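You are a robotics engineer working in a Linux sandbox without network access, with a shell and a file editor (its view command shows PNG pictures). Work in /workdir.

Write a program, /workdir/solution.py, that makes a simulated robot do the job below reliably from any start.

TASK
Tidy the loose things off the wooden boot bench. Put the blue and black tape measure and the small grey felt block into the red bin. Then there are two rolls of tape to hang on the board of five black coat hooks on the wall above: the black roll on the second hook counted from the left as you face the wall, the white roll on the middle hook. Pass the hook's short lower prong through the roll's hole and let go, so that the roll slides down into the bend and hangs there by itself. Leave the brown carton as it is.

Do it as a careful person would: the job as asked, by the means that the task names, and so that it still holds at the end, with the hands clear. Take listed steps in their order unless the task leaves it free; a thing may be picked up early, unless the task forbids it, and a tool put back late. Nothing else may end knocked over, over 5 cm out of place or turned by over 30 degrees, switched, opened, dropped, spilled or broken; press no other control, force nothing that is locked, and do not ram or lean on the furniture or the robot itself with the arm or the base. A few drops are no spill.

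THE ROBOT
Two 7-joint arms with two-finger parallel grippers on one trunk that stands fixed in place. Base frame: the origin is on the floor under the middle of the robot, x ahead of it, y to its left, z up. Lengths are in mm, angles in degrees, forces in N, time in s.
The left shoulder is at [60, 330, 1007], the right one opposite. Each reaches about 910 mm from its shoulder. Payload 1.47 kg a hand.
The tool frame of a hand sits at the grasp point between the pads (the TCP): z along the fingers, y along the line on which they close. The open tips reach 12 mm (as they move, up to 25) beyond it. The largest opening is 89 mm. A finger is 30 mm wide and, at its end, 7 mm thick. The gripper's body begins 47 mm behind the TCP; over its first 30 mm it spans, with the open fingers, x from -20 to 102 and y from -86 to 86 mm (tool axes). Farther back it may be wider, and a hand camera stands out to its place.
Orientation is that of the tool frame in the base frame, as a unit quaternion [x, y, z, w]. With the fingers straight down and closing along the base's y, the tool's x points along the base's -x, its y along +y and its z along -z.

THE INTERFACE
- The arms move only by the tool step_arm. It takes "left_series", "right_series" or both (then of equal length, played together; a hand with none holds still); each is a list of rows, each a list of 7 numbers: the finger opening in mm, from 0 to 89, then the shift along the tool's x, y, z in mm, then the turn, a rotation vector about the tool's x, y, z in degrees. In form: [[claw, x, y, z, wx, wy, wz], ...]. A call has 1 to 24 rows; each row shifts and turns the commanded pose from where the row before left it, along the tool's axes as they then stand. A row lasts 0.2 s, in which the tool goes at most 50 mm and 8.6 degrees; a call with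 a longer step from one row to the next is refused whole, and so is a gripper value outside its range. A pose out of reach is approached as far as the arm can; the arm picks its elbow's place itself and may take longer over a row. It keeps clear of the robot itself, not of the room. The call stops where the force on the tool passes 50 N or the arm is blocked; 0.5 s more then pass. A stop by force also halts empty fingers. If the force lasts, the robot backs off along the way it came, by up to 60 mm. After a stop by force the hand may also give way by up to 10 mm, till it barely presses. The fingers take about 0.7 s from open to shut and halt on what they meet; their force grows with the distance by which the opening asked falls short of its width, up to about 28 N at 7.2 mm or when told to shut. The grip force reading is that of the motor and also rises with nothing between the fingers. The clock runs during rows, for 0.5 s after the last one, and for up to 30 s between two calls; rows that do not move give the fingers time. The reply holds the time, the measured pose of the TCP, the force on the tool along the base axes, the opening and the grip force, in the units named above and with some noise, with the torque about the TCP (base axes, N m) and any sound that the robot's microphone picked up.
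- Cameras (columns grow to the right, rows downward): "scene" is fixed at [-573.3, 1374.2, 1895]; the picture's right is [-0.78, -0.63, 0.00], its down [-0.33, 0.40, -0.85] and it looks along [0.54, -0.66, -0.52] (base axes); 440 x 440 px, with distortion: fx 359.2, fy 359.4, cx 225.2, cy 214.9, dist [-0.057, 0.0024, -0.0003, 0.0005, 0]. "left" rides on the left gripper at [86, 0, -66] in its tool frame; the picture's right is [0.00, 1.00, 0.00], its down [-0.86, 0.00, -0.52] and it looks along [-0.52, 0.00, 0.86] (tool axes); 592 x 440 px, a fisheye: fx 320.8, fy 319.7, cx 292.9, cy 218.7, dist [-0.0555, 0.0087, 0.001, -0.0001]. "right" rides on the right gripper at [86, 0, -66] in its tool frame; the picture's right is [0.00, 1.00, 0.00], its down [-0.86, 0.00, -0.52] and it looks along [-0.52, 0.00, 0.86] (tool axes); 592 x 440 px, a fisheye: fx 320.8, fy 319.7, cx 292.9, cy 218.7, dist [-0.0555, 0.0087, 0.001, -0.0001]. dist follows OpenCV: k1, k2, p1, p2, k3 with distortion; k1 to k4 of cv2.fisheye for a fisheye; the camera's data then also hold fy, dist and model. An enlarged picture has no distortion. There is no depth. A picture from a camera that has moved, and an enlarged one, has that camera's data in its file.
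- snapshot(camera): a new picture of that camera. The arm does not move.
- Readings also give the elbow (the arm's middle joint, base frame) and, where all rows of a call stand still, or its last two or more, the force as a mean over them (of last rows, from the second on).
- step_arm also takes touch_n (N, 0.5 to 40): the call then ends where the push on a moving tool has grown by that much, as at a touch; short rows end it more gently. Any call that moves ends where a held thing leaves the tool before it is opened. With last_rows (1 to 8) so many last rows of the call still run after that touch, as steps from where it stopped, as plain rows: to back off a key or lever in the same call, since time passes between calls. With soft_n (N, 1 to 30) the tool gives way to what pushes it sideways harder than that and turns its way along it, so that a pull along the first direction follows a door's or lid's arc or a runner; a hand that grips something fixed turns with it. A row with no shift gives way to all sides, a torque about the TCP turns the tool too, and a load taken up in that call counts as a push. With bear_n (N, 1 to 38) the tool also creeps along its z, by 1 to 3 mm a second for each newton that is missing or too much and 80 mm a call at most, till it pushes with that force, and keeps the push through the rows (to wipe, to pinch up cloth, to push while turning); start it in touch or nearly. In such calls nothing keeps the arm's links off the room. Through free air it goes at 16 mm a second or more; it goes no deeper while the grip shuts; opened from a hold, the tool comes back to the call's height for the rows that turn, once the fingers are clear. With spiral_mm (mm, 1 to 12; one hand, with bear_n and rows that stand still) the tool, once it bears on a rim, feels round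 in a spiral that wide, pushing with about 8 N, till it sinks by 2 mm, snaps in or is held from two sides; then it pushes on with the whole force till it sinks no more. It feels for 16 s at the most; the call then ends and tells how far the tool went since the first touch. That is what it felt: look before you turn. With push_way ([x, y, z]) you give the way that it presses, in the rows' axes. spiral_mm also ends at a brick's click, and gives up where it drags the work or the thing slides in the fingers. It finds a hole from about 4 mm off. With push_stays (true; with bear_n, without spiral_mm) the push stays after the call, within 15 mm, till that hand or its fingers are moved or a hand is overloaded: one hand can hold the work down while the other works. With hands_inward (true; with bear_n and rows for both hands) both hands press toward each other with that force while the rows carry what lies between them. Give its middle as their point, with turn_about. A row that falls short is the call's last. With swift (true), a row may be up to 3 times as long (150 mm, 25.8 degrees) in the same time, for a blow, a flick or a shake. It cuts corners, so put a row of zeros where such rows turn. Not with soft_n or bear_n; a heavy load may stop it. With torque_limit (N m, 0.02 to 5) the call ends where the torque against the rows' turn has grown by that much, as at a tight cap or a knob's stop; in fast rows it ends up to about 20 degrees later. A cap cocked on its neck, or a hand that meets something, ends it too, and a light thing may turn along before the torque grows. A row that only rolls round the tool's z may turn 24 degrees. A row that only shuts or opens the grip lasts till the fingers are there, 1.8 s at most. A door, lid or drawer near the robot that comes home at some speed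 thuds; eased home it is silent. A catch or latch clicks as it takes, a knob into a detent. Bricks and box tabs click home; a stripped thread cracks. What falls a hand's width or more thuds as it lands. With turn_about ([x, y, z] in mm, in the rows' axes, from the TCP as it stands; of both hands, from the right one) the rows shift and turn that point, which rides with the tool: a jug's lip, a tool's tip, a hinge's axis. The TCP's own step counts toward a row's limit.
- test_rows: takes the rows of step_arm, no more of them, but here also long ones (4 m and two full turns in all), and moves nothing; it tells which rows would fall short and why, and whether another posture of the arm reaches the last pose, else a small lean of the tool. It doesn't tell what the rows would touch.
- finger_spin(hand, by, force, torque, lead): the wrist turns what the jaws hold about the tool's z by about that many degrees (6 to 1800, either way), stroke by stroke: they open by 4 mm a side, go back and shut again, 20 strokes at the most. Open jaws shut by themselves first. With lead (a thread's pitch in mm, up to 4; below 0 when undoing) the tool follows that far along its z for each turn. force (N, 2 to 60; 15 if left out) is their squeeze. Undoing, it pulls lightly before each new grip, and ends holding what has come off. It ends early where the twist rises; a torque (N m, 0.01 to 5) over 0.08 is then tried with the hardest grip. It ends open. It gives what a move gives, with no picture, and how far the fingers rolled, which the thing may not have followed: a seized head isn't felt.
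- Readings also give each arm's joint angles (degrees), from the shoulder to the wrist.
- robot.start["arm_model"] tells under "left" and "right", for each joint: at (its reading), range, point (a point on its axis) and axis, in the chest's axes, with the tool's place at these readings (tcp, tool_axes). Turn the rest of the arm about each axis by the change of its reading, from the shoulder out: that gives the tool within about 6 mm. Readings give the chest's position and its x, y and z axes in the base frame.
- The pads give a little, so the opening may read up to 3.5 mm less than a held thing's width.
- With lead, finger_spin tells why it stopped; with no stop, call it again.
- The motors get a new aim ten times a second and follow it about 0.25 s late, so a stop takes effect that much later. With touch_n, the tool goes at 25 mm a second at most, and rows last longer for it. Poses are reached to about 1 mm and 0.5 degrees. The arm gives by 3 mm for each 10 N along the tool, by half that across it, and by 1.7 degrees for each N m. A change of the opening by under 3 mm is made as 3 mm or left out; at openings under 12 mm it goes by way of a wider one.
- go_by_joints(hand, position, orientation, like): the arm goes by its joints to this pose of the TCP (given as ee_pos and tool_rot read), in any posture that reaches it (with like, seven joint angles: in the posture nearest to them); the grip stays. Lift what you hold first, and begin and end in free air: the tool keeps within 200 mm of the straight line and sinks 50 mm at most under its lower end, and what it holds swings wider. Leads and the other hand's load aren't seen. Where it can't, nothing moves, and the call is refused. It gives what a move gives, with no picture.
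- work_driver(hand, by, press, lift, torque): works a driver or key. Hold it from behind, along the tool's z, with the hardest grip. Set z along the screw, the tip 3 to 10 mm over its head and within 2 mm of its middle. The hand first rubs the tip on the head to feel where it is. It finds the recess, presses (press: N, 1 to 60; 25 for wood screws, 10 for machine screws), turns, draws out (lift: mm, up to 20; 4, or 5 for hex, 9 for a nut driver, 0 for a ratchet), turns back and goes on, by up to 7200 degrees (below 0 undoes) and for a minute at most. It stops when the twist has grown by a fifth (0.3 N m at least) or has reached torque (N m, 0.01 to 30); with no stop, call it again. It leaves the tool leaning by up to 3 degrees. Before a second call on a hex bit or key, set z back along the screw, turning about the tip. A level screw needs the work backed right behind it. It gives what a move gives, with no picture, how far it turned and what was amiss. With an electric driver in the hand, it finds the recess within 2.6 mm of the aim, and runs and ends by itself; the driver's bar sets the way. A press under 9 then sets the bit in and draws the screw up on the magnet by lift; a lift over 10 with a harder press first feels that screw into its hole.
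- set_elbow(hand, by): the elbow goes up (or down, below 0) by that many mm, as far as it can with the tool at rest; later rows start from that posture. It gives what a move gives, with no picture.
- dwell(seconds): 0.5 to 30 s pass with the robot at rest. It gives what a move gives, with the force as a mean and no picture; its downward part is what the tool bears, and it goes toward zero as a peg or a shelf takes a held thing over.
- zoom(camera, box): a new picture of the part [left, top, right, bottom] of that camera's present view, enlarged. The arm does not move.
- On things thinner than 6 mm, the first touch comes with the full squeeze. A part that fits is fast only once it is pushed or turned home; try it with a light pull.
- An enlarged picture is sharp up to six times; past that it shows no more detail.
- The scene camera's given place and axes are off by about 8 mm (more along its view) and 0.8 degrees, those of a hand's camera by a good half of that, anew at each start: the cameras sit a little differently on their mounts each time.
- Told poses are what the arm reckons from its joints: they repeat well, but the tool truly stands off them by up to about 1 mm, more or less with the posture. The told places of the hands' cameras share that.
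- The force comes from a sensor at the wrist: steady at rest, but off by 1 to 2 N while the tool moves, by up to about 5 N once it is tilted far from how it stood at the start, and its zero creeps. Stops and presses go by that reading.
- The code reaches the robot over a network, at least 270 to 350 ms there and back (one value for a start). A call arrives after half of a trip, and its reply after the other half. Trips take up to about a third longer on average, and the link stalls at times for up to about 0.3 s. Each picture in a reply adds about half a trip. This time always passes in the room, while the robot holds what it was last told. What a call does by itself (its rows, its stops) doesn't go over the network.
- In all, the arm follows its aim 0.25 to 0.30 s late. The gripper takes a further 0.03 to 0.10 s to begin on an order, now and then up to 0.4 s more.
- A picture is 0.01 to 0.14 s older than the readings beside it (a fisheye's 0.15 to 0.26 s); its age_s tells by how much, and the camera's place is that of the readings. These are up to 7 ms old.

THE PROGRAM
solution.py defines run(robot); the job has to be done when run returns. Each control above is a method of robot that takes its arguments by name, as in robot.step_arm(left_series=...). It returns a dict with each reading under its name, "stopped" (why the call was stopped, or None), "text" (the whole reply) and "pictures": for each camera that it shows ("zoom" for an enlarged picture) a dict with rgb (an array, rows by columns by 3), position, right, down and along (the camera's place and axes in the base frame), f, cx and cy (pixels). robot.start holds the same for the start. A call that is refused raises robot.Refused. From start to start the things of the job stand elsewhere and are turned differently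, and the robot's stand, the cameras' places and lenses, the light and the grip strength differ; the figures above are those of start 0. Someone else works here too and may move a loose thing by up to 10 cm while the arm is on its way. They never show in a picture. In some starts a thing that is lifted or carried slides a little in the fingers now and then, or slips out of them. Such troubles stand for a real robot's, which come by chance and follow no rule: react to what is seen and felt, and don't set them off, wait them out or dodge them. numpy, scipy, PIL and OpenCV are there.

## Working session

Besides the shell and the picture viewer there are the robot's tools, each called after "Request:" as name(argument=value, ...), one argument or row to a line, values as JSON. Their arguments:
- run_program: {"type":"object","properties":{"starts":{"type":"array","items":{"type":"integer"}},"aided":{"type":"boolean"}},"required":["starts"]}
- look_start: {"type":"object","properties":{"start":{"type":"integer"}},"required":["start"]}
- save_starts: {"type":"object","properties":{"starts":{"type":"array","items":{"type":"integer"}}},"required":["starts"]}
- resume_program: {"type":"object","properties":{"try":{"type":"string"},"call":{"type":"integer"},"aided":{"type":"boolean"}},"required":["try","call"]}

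Start 0 reads:
time: 0.0
left_ee_pos: [327.1, 330.1, 1229.5]
left_tool_rot: [0.0, 1.0, 0.0, 0.0]
left_contact_force: [0.0, 0.0, 0.0]
left_moment: [0.0, 0.0, 0.0]
left_gripper_width: 88.8
left_gripper_force: 0.1
left_joint angles: [89.5, -52.4, -32.6, 96.7, -32.0, 126.2, -132.0]
left_elbow: [86.9, 534.9, 1221.2]
right_ee_pos: [327.4, -329.5, 1229.3]
right_tool_rot: [-0.001, 1.0, 0.0, 0.0]
right_contact_force: [0.0, 0.0, 0.0]
right_moment: [0.0, 0.0, 0.0]
right_gripper_width: 88.8
right_gripper_force: 0.0
right_joint angles: [65.2, -41.8, -29.8, 98.9, -21.9, 117.2, -148.4]
right_elbow: [16.0, -487.1, 1256.2]
chest position: [-0.0, -0.1, 1006.9]
chest axes: [[1.0, 0.0, 0.0], [0.0, 1.0, 0.0], [0.0, 0.0, 1.0]]
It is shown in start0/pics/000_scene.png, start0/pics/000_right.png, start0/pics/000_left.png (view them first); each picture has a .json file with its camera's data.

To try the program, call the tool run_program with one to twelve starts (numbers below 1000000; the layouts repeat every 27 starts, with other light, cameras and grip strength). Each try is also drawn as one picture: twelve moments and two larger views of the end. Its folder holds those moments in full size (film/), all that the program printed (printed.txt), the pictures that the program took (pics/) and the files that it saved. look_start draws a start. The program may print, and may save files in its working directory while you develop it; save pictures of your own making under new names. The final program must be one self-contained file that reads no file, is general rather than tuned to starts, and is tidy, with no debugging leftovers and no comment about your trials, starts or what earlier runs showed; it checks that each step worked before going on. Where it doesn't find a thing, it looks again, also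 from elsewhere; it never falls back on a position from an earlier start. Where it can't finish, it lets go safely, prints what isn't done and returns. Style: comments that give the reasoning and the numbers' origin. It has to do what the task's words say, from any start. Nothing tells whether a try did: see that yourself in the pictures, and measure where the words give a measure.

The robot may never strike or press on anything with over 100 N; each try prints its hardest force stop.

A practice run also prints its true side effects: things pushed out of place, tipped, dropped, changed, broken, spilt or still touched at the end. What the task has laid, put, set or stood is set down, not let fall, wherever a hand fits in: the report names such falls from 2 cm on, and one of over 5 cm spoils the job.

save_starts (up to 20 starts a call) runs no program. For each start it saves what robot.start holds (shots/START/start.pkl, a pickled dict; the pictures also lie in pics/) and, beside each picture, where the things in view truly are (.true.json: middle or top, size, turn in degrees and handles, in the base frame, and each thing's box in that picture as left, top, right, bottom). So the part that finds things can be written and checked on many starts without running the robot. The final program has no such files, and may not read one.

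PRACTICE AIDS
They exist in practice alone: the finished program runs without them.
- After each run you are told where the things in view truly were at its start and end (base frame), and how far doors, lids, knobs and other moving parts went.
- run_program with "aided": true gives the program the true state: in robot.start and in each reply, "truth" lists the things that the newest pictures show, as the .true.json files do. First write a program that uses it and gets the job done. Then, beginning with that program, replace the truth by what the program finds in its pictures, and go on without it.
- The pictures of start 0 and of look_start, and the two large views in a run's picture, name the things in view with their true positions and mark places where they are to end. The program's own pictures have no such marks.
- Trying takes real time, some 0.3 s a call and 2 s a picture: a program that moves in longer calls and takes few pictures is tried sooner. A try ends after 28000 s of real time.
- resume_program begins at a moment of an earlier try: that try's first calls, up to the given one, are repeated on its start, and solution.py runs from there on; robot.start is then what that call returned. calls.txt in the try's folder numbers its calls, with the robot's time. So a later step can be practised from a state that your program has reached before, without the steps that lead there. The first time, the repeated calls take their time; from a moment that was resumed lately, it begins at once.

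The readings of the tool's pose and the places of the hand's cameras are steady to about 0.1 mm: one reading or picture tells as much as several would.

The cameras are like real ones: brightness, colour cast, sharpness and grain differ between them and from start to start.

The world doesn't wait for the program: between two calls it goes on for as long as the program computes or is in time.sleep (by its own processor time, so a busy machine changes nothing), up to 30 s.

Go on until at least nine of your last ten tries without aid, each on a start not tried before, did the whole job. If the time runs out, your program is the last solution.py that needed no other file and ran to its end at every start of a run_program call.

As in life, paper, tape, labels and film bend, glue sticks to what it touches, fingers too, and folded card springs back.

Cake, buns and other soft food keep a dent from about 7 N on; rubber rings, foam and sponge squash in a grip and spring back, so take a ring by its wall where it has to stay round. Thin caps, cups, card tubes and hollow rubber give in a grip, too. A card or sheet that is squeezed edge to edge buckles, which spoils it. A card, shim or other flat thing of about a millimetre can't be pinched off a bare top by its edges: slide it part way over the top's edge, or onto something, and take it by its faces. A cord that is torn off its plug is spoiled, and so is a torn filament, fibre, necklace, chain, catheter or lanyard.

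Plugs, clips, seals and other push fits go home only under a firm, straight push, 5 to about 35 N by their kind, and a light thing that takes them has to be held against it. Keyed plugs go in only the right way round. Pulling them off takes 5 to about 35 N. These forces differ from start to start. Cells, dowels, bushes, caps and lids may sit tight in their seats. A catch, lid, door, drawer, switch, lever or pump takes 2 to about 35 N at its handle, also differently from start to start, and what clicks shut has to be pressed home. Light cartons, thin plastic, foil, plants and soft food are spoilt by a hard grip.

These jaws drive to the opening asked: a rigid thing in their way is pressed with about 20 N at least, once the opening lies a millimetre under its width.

```bash
cd /workdir; ls -laR . | head -50; cat start0/pics/*.json; nproc; python3 -V; pip list 2>/dev/null | head -50
```

```text
.:
total 16
drwxr-xr-x  4 agent agent 4096 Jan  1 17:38 .
drwxr-xr-x 22 root  root  4096 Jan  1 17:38 ..
drwxr-xr-x  2 agent agent 4096 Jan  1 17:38 pics
drwxr-xr-x  3 agent agent 4096 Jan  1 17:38 start0

./pics:
total 8
drwxr-xr-x 2 agent agent 4096 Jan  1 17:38 .
drwxr-xr-x 4 agent agent 4096 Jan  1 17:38 ..

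./start0:
total 12
drwxr-xr-x 3 agent agent 4096 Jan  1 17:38 .
drwxr-xr-x 4 agent agent 4096 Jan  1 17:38 ..
drwxr-xr-x 2 agent agent 4096 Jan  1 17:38 pics

./start0/pics:
total 848
drwxr-xr-x 2 agent agent   4096 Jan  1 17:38 .
drwxr-xr-x 3 agent agent   4096 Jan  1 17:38 ..
-rw-r--r-- 1 agent agent    271 Jan  1  1970 000_left.json
-rw-r--r-- 1 agent agent 274529 Jan  1  1970 000_left.png
-rw-r--r-- 1 agent agent    268 Jan  1  1970 000_right.json
-rw-r--r-- 1 agent agent 272254 Jan  1  1970 000_right.png
-rw-r--r-- 1 agent agent    277 Jan  1  1970 000_scene.json
-rw-r--r-- 1 agent agent 292471 Jan  1  1970 000_scene.png
{"position": [240.9, 330.7, 1295.9], "right": [-0.0013, 1.0, -0.0011], "down": [0.8568, 0.0016, 0.5157], "along": [0.5157, -0.0003, -0.8568], "f": 320.8, "cx": 292.9, "cy": 218.7, "fy": 319.7, "dist": [-0.0555, 0.0087, 0.001, -0.0001], "model": "fisheye", "age_s": 0.228}{"position": [240.3, -329.5, 1295.6], "right": [-0.0017, 1.0, -0.001], "down": [0.857, 0.0019, 0.5153], "along": [0.5153, 0.0001, -0.857], "f": 320.8, "cx": 292.9, "cy": 218.7, "fy": 319.7, "dist": [-0.0555, 0.0087, 0.001, -0.0001], "model": "fisheye", "age_s": 0.177}{"position": [-573.3, 1374.2, 1895.0], "right": [-0.7778, -0.6285, 0.0], "down": [-0.3271, 0.4047, -0.8539], "along": [0.5367, -0.6642, -0.5204], "f": 359.2, "cx": 225.2, "cy": 214.9, "fy": 359.4, "dist": [-0.057, 0.0024, -0.0003, 0.0005, 0], "model": "radial", "age_s": 0.082}2
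Python 3.13.15
```

View /workdir/start0/pics/000_scene.png

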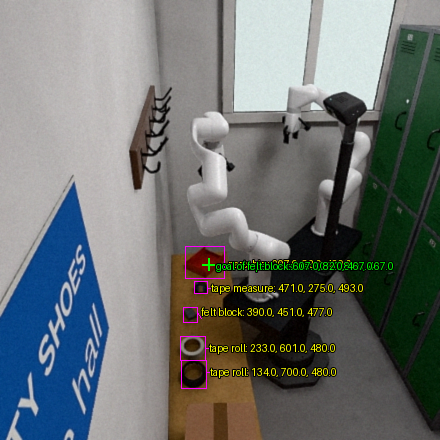

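View /workdir/start0/pics/000_right.png

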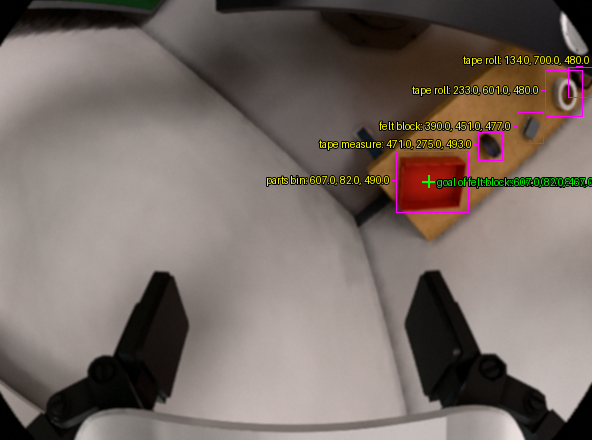

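View /workdir/start0/pics/000_left.png

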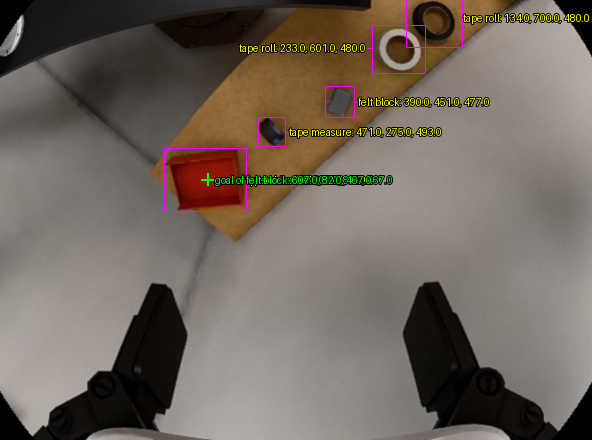

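Request:
save_starts(
  starts=[0,1,2,3,4,5,6,7,8,9,10,11,12,13,14,15,16,17,18,19],
)

```text
shots/0: start.pkl, pics/000_scene.true.json, pics/000_right.true.json, pics/000_left.true.json
shots/1: start.pkl, pics/000_scene.true.json, pics/000_right.true.json, pics/000_left.true.json
shots/2: start.pkl, pics/000_scene.true.json, pics/000_right.true.json, pics/000_left.true.json
shots/3: start.pkl, pics/000_scene.true.json, pics/000_right.true.json, pics/000_left.true.json
shots/4: start.pkl, pics/000_scene.true.json, pics/000_right.true.json, pics/000_left.true.json
shots/5: start.pkl, pics/000_scene.true.json, pics/000_right.true.json, pics/000_left.true.json
shots/6: start.pkl, pics/000_scene.true.json, pics/000_right.true.json, pics/000_left.true.json
shots/7: start.pkl, pics/000_scene.true.json, pics/000_right.true.json, pics/000_left.true.json
shots/8: start.pkl, pics/000_scene.true.json, pics/000_right.true.json, pics/000_left.true.json
shots/9: start.pkl, pics/000_scene.true.json, pics/000_right.true.json, pics/000_left.true.json
shots/10: start.pkl, pics/000_scene.true.json, pics/000_right.true.json, pics/000_left.true.json
shots/11: start.pkl, pics/000_scene.true.json, pics/000_right.true.json, pics/000_left.true.json
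shots/12: start.pkl, pics/000_scene.true.json, pics/000_right.true.json, pics/000_left.true.json
shots/13: start.pkl, pics/000_scene.true.json, pics/000_right.true.json, pics/000_left.true.json
shots/14: start.pkl, pics/000_scene.true.json, pics/000_right.true.json, pics/000_left.true.json
shots/15: start.pkl, pics/000_scene.true.json, pics/000_right.true.json, pics/000_left.true.json
shots/16: start.pkl, pics/000_scene.true.json, pics/000_right.true.json, pics/000_left.true.json
shots/17: start.pkl, pics/000_scene.true.json, pics/000_right.true.json, pics/000_left.true.json
shots/18: start.pkl, pics/000_scene.true.json, pics/000_right.true.json, pics/000_left.true.json
shots/19: start.pkl, pics/000_scene.true.json, pics/000_right.true.json, pics/000_left.true.json
```

Request:
look_start(
  start=1,
)

```text
time: 0.0
left_ee_pos: [326.9, 329.8, 1229.9]
left_tool_rot: [0.001, 1.0, -0.001, 0.001]
left_contact_force: [0.0, 0.0, 0.0]
left_moment: [0.0, 0.0, 0.0]
left_gripper_width: 88.8
left_gripper_force: 0.1
left_joint angles: [87.1, -51.3, -32.6, 97.0, -30.9, 125.1, -133.8]
left_elbow: [77.9, 532.1, 1225.2]
right_ee_pos: [327.0, -330.2, 1229.6]
right_tool_rot: [0.0, 1.0, 0.0, 0.0]
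right_contact_force: [0.0, 0.0, 0.0]
right_moment: [0.0, 0.0, 0.0]
right_gripper_width: 88.8
right_gripper_force: 0.1
right_joint angles: [60.4, -40.2, -28.5, 99.1, -20.0, 116.0, -151.2]
right_elbow: [6.0, -475.9, 1260.7]
chest position: [0.0, 0.1, 1007.0]
chest axes: [[1.0, 0.0, 0.0], [0.0, 1.0, 0.0], [0.0, 0.0, 1.0]]
pictures: runs/002_start1/pics/000_scene.png, runs/002_start1/pics/000_right.png, runs/002_start1/pics/000_left.png
```

```bash
cd /workdir; cat shots/0/pics/*.true.json; python3 -c "
import pickle,numpy as np
d=pickle.load(open('shots/0/start.pkl','rb'))
for k,v in d.items():
    if k=='pictures':
        for c,p in v.items(): print(c,{a:(b if a!='rgb' else b.shape) for a,b in p.items()})
    else: print(k,':',v)
"; python3 -c "import scipy,cv2,numpy;print(scipy.__version__,cv2.__version__,numpy.__version__)"; python3 -c "import matplotlib"; python3 -c "import mujoco"; free -g
```

```text
{"time_s": 0.0, "things": [{"name": "tape measure", "centre": [471.0, 275.0, 493.0], "size": [72.0, 32.0, 67.0], "yaw": 41.0, "tilt": 1, "foot_top_z": [460.0, 527.0], "box": [258, 117, 285, 146]}, {"name": "parts bin", "centre": [607.0, 82.0, 490.0], "size": [150.0, 200.0, 60.0], "yaw": 5.0, "tilt": 0, "foot_top_z": [460.0, 520.0], "box": [164, 148, 246, 211]}, {"name": "felt block", "centre": [390.0, 451.0, 477.0], "size": [70.0, 50.0, 35.0], "yaw": -19.0, "tilt": 0, "foot_top_z": [460.0, 495.0], "box": [325, 86, 354, 117]}, {"name": "tape roll", "centre": [134.0, 700.0, 480.0], "size": [112.0, 112.0, 40.0], "yaw": -45.0, "tilt": 0, "foot_top_z": [460.0, 500.0], "box": [406, -5, 462, 47]}, {"name": "second coat hooks hook", "top": [180.0, 732.0, 1568.0], "size": [8.0, 15.0], "yaw": -45.0}, {"name": "tape roll", "centre": [233.0, 601.0, 480.0], "size": [112.0, 112.0, 40.0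], "yaw": -45.0, "tilt": 0, "foot_top_z": [460.0, 500.0], "box": [372, 25, 425, 73]}, {"name": "third coat hooks hook", "top": [279.0, 633.0, 1568.0], "size": [8.0, 15.0], "yaw": -45.0}]}{"time_s": 0.0, "things": [{"name": "tape measure", "centre": [471.0, 275.0, 493.0], "size": [72.0, 32.0, 67.0], "yaw": 41.0, "tilt": 1, "foot_top_z": [460.0, 527.0], "box": [478, 132, 502, 160]}, {"name": "parts bin", "centre": [607.0, 82.0, 490.0], "size": [150.0, 200.0, 60.0], "yaw": 5.0, "tilt": 0, "foot_top_z": [460.0, 520.0], "box": [396, 151, 468, 212]}, {"name": "felt block", "centre": [390.0, 451.0, 477.0], "size": [70.0, 50.0, 35.0], "yaw": -19.0, "tilt": 0, "foot_top_z": [460.0, 495.0], "box": [517, 112, 543, 143]}, {"name": "tape roll", "centre": [134.0, 700.0, 480.0], "size": [112.0, 112.0, 40.0], "yaw": -45.0, "tilt": 0, "foot_top_z": [460.0, 500.0], "box": [568, 67, 597, 97]}, {"name": "second coat hooks hook", "top": [180.0, 732.0, 1568.0], "size": [8.0, 15.0], "yaw": -45.0}, {"name": "tape roll", "centre": [233.0, 601.0, 480.0], "size": [112.0, 112.0, 40.0], "yaw": -45.0, "tilt": 0, "foot_top_z": [460.0, 500.0], "box": [545, 70, 582, 116]}, {"name": "third coat hooks hook", "top": [279.0, 633.0, 1568.0], "size": [8.0, 15.0], "yaw": -45.0}]}{"time_s": 0.0, "things": [{"name": "tape measure", "centre": [471.0, 275.0, 493.0], "size": [72.0, 32.0, 67.0], "yaw": 41.0, "tilt": 1, "foot_top_z": [460.0, 527.0], "box": [194, 281, 207, 293]}, {"name": "parts bin", "centre": [607.0, 82.0, 490.0], "size": [150.0, 200.0, 60.0], "yaw": 5.0, "tilt": 0, "foot_top_z": [460.0, 520.0], "box": [185, 246, 224, 278]}, {"name": "felt block", "centre": [390.0, 451.0, 477.0], "size": [70.0, 50.0, 35.0], "yaw": -19.0, "tilt": 0, "foot_top_z": [460.0, 495.0], "box": [183, 307, 197, 322]}, {"name":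 "tape roll", "centre": [134.0, 700.0, 480.0], "size": [112.0, 112.0, 40.0], "yaw": -45.0, "tilt": 0, "foot_top_z": [460.0, 500.0], "box": [181, 360, 206, 388]}, {"name": "second coat hooks hook", "top": [180.0, 732.0, 1568.0], "size": [8.0, 15.0], "yaw": -45.0}, {"name": "tape roll", "centre": [233.0, 601.0, 480.0], "size": [112.0, 112.0, 40.0], "yaw": -45.0, "tilt": 0, "foot_top_z": [460.0, 500.0], "box": [180, 336, 205, 360]}, {"name": "third coat hooks hook", "top": [279.0, 633.0, 1568.0], "size": [8.0, 15.0], "yaw": -45.0}]}stopped : None
text : time: 0.0
left_ee_pos: [327.1, 330.1, 1229.5]
left_tool_rot: [0.0, 1.0, 0.0, 0.0]
left_contact_force: [0.0, 0.0, 0.0]
left_moment: [0.0, 0.0, 0.0]
left_gripper_width: 88.8
left_gripper_force: 0.1
left_joint angles: [89.5, -52.4, -32.6, 96.7, -32.0, 126.2, -132.0]
left_elbow: [86.9, 534.9, 1221.2]
right_ee_pos: [327.4, -329.5, 1229.3]
right_tool_rot: [-0.001, 1.0, 0.0, 0.0]
right_contact_force: [0.0, 0.0, 0.0]
right_moment: [0.0, 0.0, 0.0]
right_gripper_width: 88.8
right_gripper_force: 0.0
right_joint angles: [65.2, -41.8, -29.8, 98.9, -21.9, 117.2, -148.4]
right_elbow: [16.0, -487.1, 1256.2]
chest position: [-0.0, -0.1, 1006.9]
chest axes: [[1.0, 0.0, 0.0], [0.0, 1.0, 0.0], [0.0, 0.0, 1.0]]
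time : 0.0
left_ee_pos : [327.1, 330.1, 1229.5]
left_tool_rot : [0.0, 1.0, 0.0, 0.0]
left_contact_force : [0.0, 0.0, 0.0]
left_moment : [0.0, 0.0, 0.0]
left_gripper_width : 88.8
left_gripper_force : 0.1
left_joint angles : [89.5, -52.4, -32.6, 96.7, -32.0, 126.2, -132.0]
left_elbow : [86.9, 534.9, 1221.2]
right_ee_pos : [327.4, -329.5, 1229.3]
right_tool_rot : [-0.001, 1.0, 0.0, 0.0]
right_contact_force : [0.0, 0.0, 0.0]
right_moment : [0.0, 0.0, 0.0]
right_gripper_width : 88.8
right_gripper_force : 0.0
right_joint angles : [65.2, -41.8, -29.8, 98.9, -21.9, 117.2, -148.4]
right_elbow : [16.0, -487.1, 1256.2]
chest position : [-0.0, -0.1, 1006.9]
chest axes : [[1.0, 0.0, 0.0], [0.0, 1.0, 0.0], [0.0, 0.0, 1.0]]
scene {'position': array([-573.3, 1374.2, 1895. ]), 'right': array([-0.7778, -0.6285,  0.    ]), 'down': array([-0.3271,  0.4047, -0.8539]), 'along': array([ 0.5367, -0.6642, -0.5204]), 'f': 359.2, 'cx': 225.2, 'cy': 214.9, 'fy': 359.4, 'dist': array([-0.057 ,  0.0024, -0.0003,  0.0005,  0.    ]), 'model': 'radial', 'age_s': 0.082, 'rgb': (440, 440, 3)}
right {'position': array([ 240.3, -329.5, 1295.6]), 'right': array([-0.0017,  1.    , -0.001 ]), 'down': array([0.857 , 0.0019, 0.5153]), 'along': array([ 5.153e-01,  1.000e-04, -8.570e-01]), 'f': 320.8, 'cx': 292.9, 'cy': 218.7, 'fy': 319.7, 'dist': array([-0.0555,  0.0087,  0.001 , -0.0001]), 'model': 'fisheye', 'age_s': 0.177, 'rgb': (440, 592, 3)}
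left {'position': array([ 240.9,  330.7, 1295.9]), 'right': array([-0.0013,  1.    , -0.0011]), 'down': array([0.8568, 0.0016, 0.5157]), 'along': array([ 5.157e-01, -3.000e-04, -8.568e-01]), 'f': 320.8, 'cx': 292.9, 'cy': 218.7, 'fy': 319.7, 'dist': array([-0.0555,  0.0087,  0.001 , -0.0001]), 'model': 'fisheye', 'age_s': 0.228, 'rgb': (440, 592, 3)}
arm_model : {'left': {'at': [89.55, -52.4, -32.63, 96.72, -31.98, 126.23, -132.03], 'range': [[-175.0, 175.0], [-116.0, 118.0], [-175.0, 175.0], [-3.0, 181.0], [-175.0, 175.0], [-95.0, 178.0], [-175.0, 175.0]], 'point': [[60.0, 330.0, 0.0], [60.0, 330.0, 0.0], [58.2, 562.1, 178.8], [86.7, 535.4, 213.8], [276.2, 386.6, 469.3], [276.2, 386.6, 469.3], [327.1, 330.2, 372.4]], 'axis': [[0.0, 0.0, -1.0], [1.0, 0.0079, 0.0], [0.0063, -0.7922, -0.6102], [0.8396, 0.3357, -0.4272], [-0.5402, 0.5988, -0.5912], [0.7425, 0.6698, 0.0], [-0.0001, 0.0002, 1.0]], 'slides': [False, False, False, False, False, False, False], 'tcp': [327.1, 330.1, 222.6], 'tool_axes': [[-1.0, -0.0005, -0.0001], [-0.0005, 1.0, -0.0002], [0.0001, -0.0002, -1.0]]}, 'right': {'at': [65.17, -41.79, -29.83, 98.86, -21.88, 117.18, -148.42], 'range': [[-175.0, 175.0], [-116.0, 118.0], [-175.0, 175.0], [-3.0, 181.0], [-175.0, 175.0], [-95.0, 178.0], [-175.0, 175.0]], 'point': [[60.0, -330.0, 0.0], [60.0, -330.0, 0.0], [-22.0, -507.2, 218.4], [16.0, -487.4, 248.8], [262.6, -369.4, 469.1], [262.6, -369.4, 469.1], [327.3, -329.5, 372.1]], 'axis': [[0.0, 0.0, 1.0], [-0.9075, 0.42, 0.0], [-0.2799, -0.6048, 0.7455], [-0.6315, 0.7009, 0.3315], [0.7575, 0.4667, 0.4565], [-0.5245, 0.8514, 0.0], [-0.0002, -0.0002, -1.0]], 'slides': [False, False, False, False, False, False, False], 'tcp': [327.3, -329.5, 222.3], 'tool_axes': [[-1.0, -0.001, 0.0002], [-0.001, 1.0, -0.0002], [-0.0002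, -0.0002, -1.0]]}}
1.16.1 4.12.0 2.3.5
               total        used        free      shared  buff/cache   available
Mem:               3           0           3           0           0           3
Swap:              0           0           0Traceback (most recent call last):
  File "<string>", line 1, in <module>
    import matplotlib
ModuleNotFoundError: No module named 'matplotlib'
```

```bash
cd /workdir; mkdir -p view; cat > mont.py <<'E'
import pickle,numpy as np,cv2,sys
def mont(ims,cols,path):
    h=max(i.shape[0] for i in ims);w=max(i.shape[1] for i in ims)
    rows=(len(ims)+cols-1)//cols
    M=np.zeros((rows*h,cols*w,3),np.uint8)
    for k,i in enumerate(ims): M[k//cols*h:k//cols*h+i.shape[0],k%cols*w:k%cols*w+i.shape[1]]=i
    cv2.imwrite(path,M[...,::-1])
if __name__=='__main__':
  for cam in ['scene','left']:
    ims=[]
    for s in range(20):
        d=pickle.load(open(f'shots/{s}/start.pkl','rb'))
        im=d['pictures'][cam]['rgb'].copy()
        cv2.putText(im,str(s),(10,30),0,1,(255,255,0),2)
        ims.append(im)
    mont(ims[:12],4,f'view/{cam}a.png');mont(ims[12:],4,f'view/{cam}b.png')
E
python3 mont.py
```

```text
(no output)
```

View /workdir/view/scenea.png

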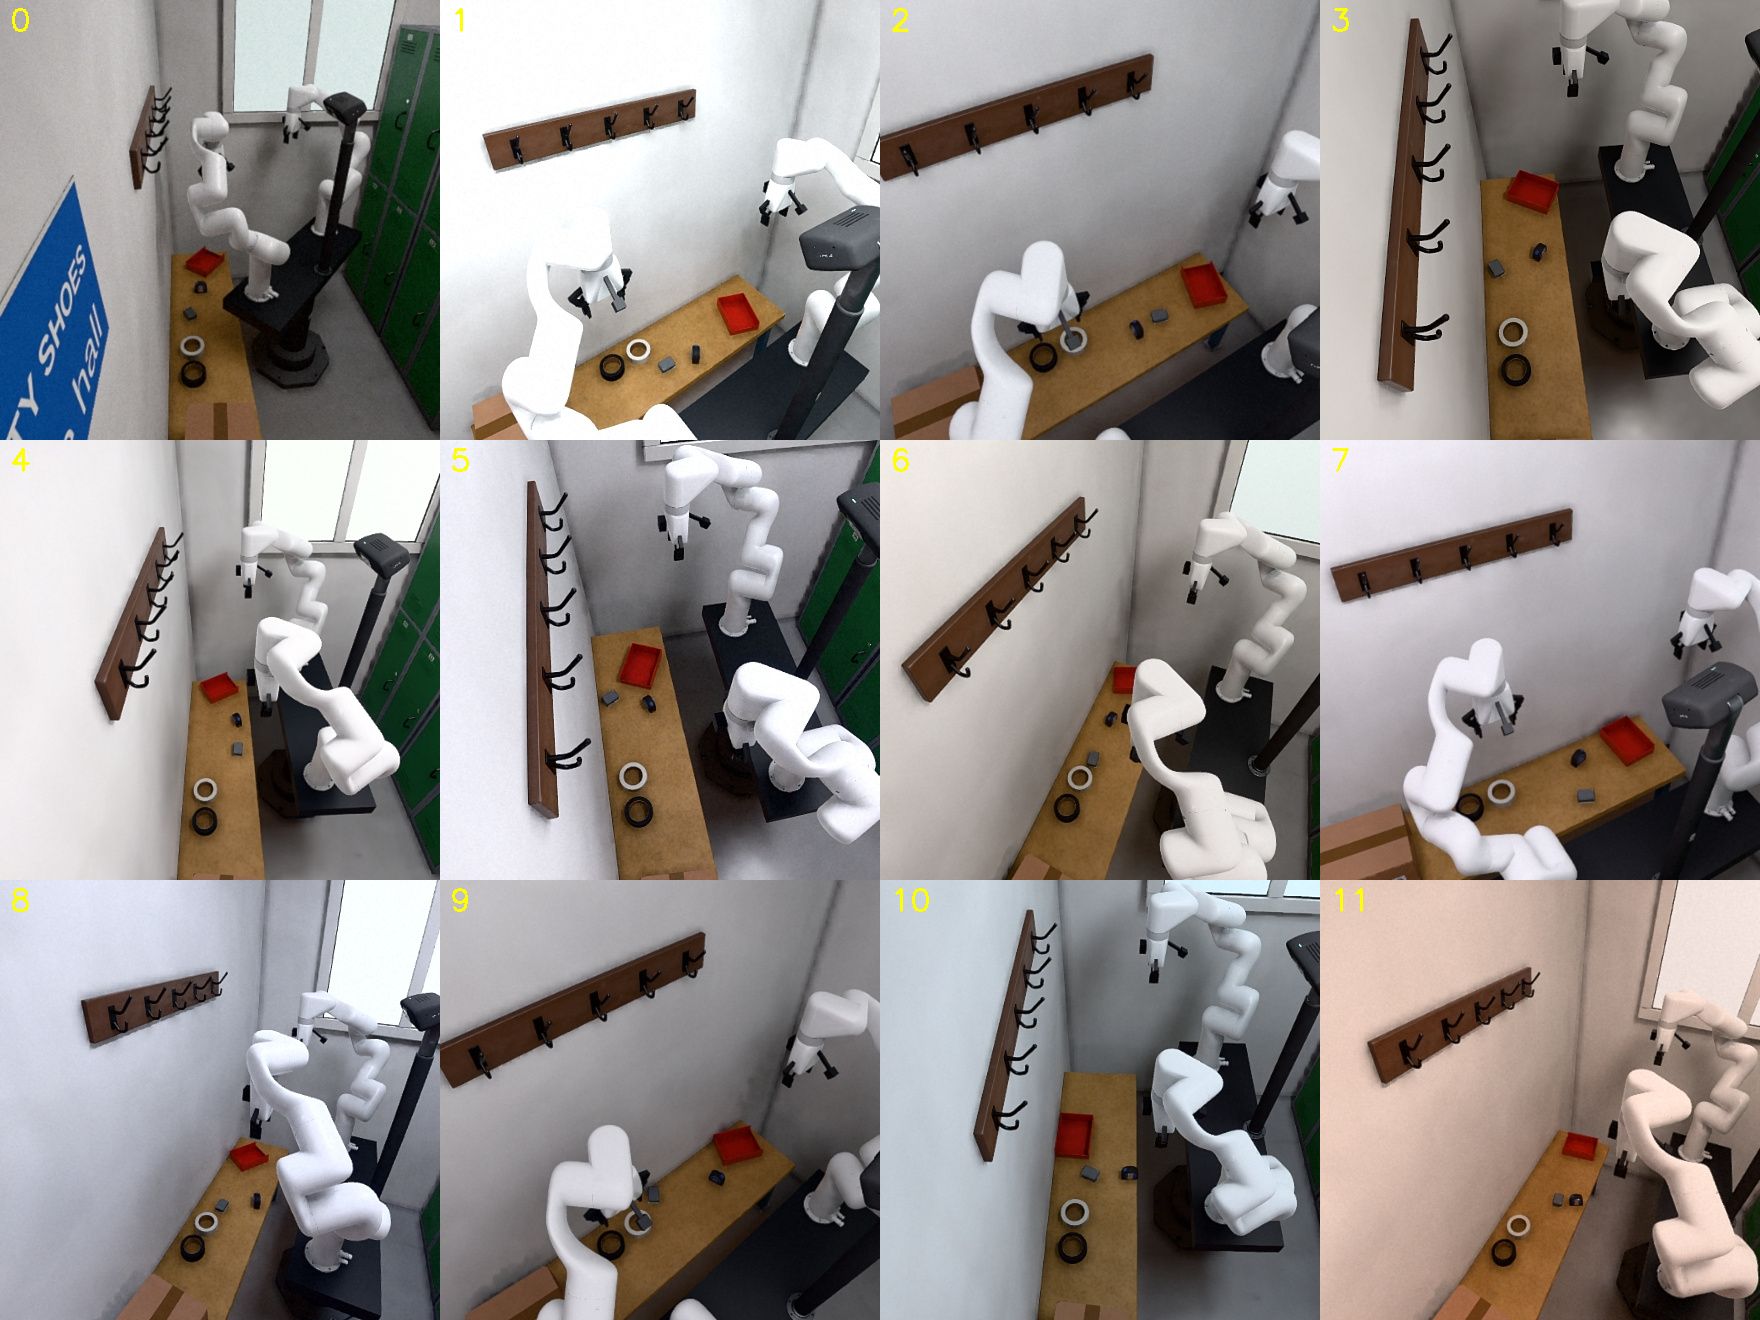

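View /workdir/view/lefta.png

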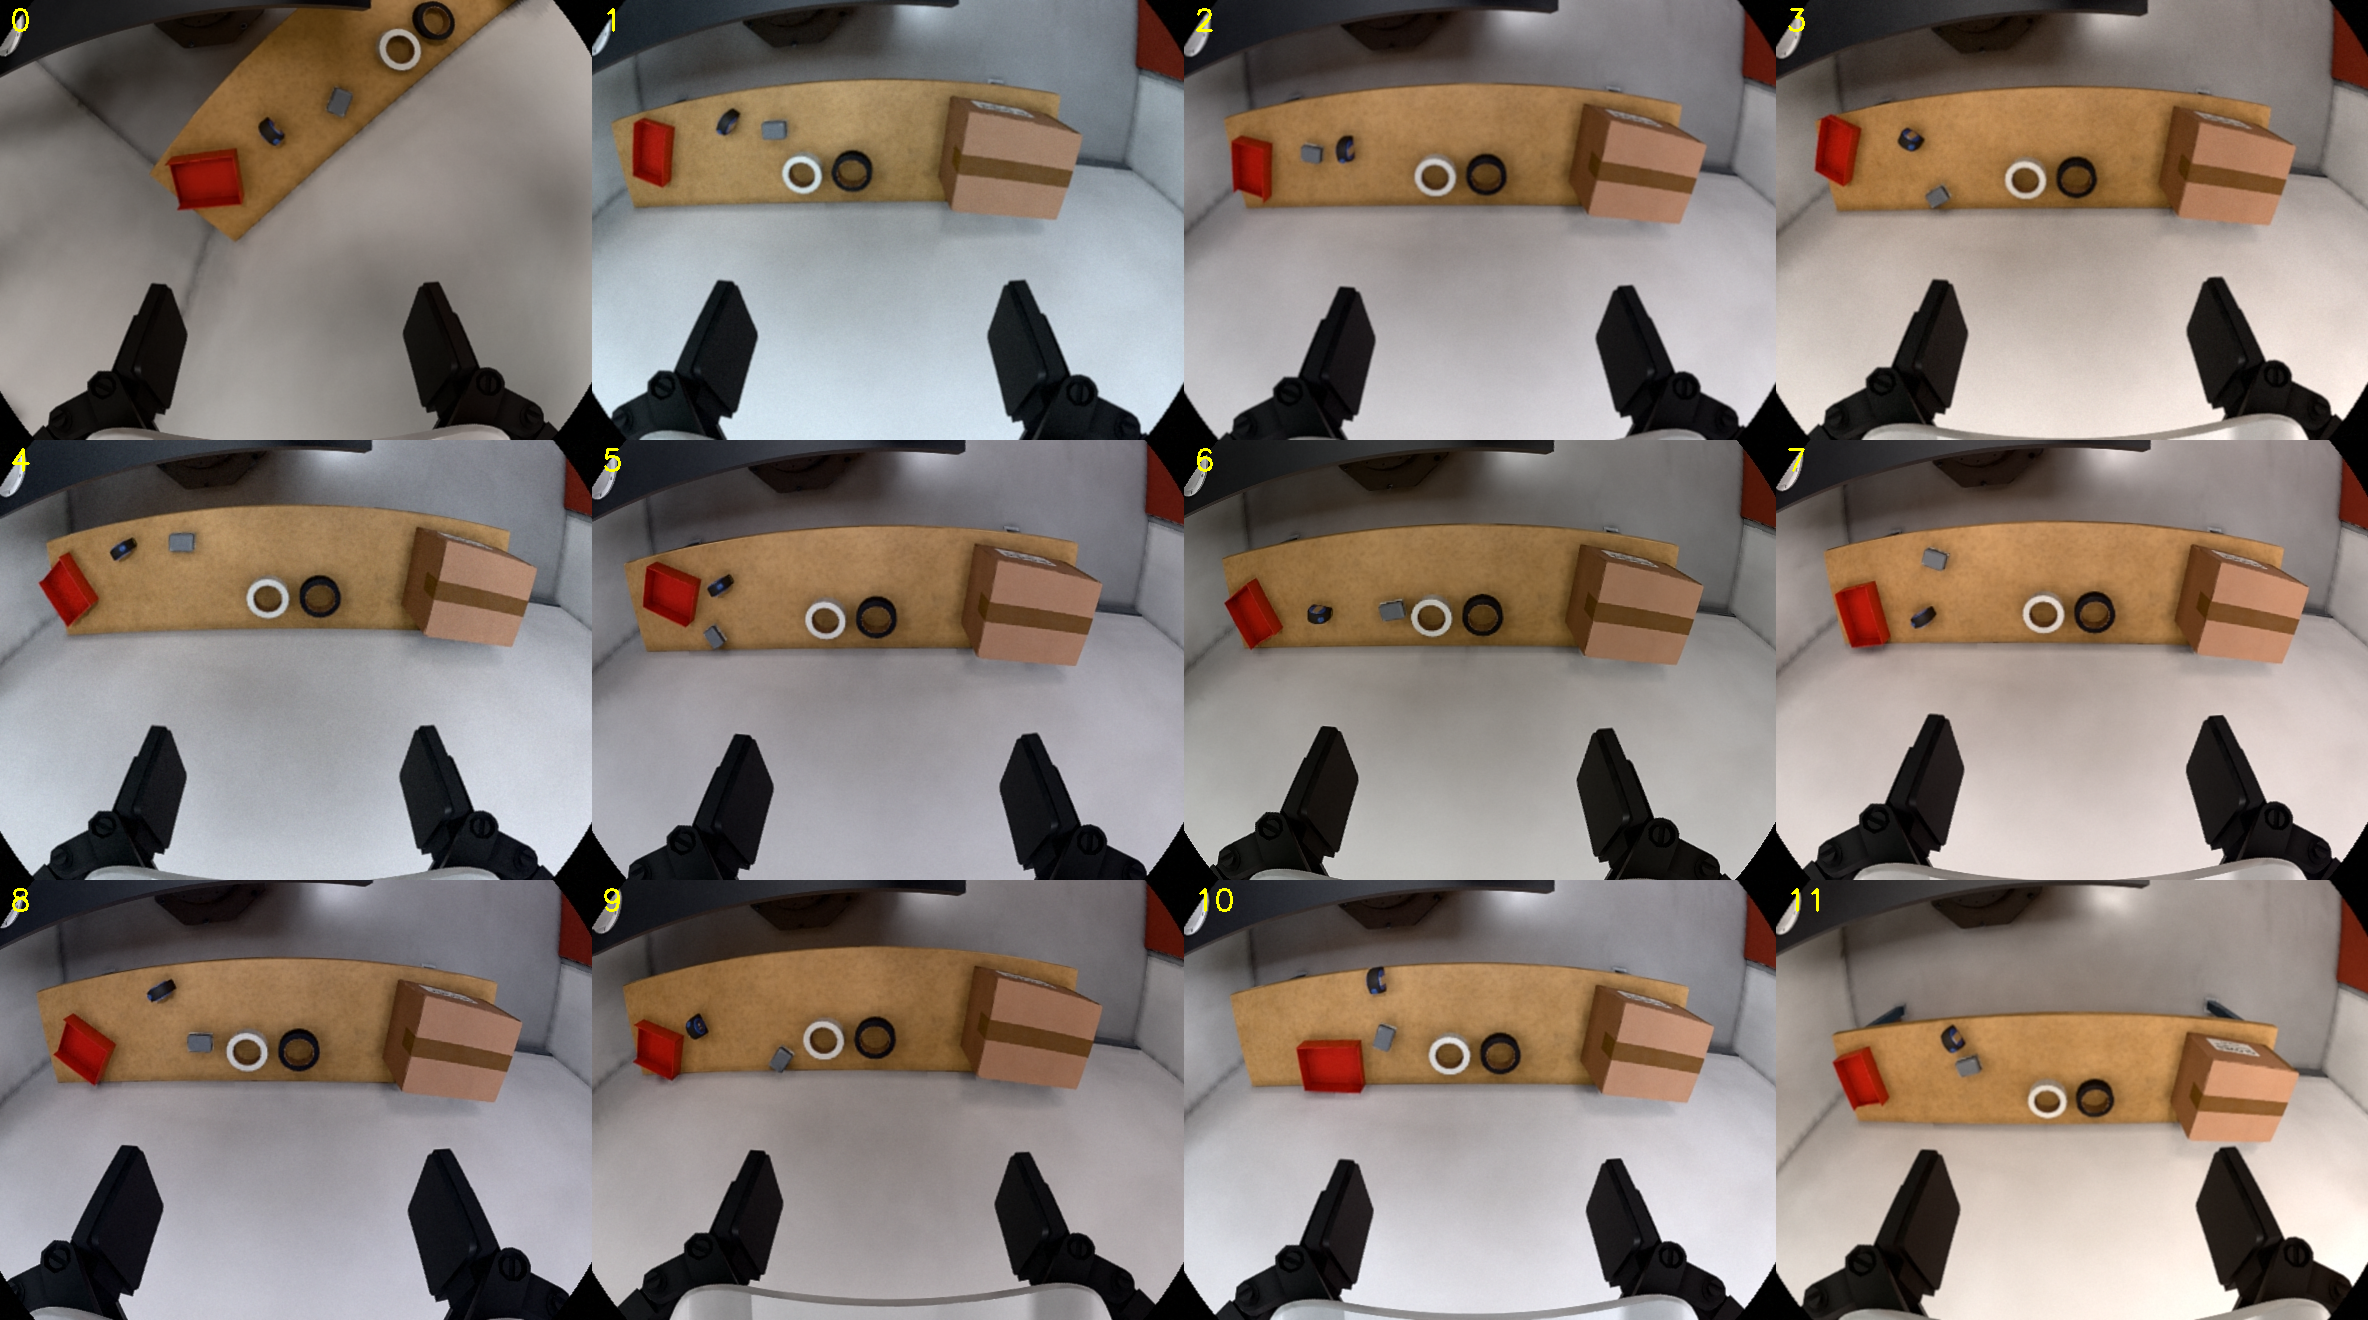

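Request:
save_starts(
  starts=[20,21,22,23,24,25,26,27,28,29,30,31,32,33,34,35,36,37,38,39],
)

```text
shots/20: start.pkl, pics/000_scene.true.json, pics/000_right.true.json, pics/000_left.true.json
shots/21: start.pkl, pics/000_scene.true.json, pics/000_right.true.json, pics/000_left.true.json
shots/22: start.pkl, pics/000_scene.true.json, pics/000_right.true.json, pics/000_left.true.json
shots/23: start.pkl, pics/000_scene.true.json, pics/000_right.true.json, pics/000_left.true.json
shots/24: start.pkl, pics/000_scene.true.json, pics/000_right.true.json, pics/000_left.true.json
shots/25: start.pkl, pics/000_scene.true.json, pics/000_right.true.json, pics/000_left.true.json
shots/26: start.pkl, pics/000_scene.true.json, pics/000_right.true.json, pics/000_left.true.json
shots/27: start.pkl, pics/000_scene.true.json, pics/000_right.true.json, pics/000_left.true.json
shots/28: start.pkl, pics/000_scene.true.json, pics/000_right.true.json, pics/000_left.true.json
shots/29: start.pkl, pics/000_scene.true.json, pics/000_right.true.json, pics/000_left.true.json
shots/30: start.pkl, pics/000_scene.true.json, pics/000_right.true.json, pics/000_left.true.json
shots/31: start.pkl, pics/000_scene.true.json, pics/000_right.true.json, pics/000_left.true.json
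shots/32: start.pkl, pics/000_scene.true.json, pics/000_right.true.json, pics/000_left.true.json
shots/33: start.pkl, pics/000_scene.true.json, pics/000_right.true.json, pics/000_left.true.json
shots/34: start.pkl, pics/000_scene.true.json, pics/000_right.true.json, pics/000_left.true.json
shots/35: start.pkl, pics/000_scene.true.json, pics/000_right.true.json, pics/000_left.true.json
shots/36: start.pkl, pics/000_scene.true.json, pics/000_right.true.json, pics/000_left.true.json
shots/37: start.pkl, pics/000_scene.true.json, pics/000_right.true.json, pics/000_left.true.json
shots/38: start.pkl, pics/000_scene.true.json, pics/000_right.true.json, pics/000_left.true.json
shots/39: start.pkl, pics/000_scene.true.json, pics/000_right.true.json, pics/000_left.true.json
```

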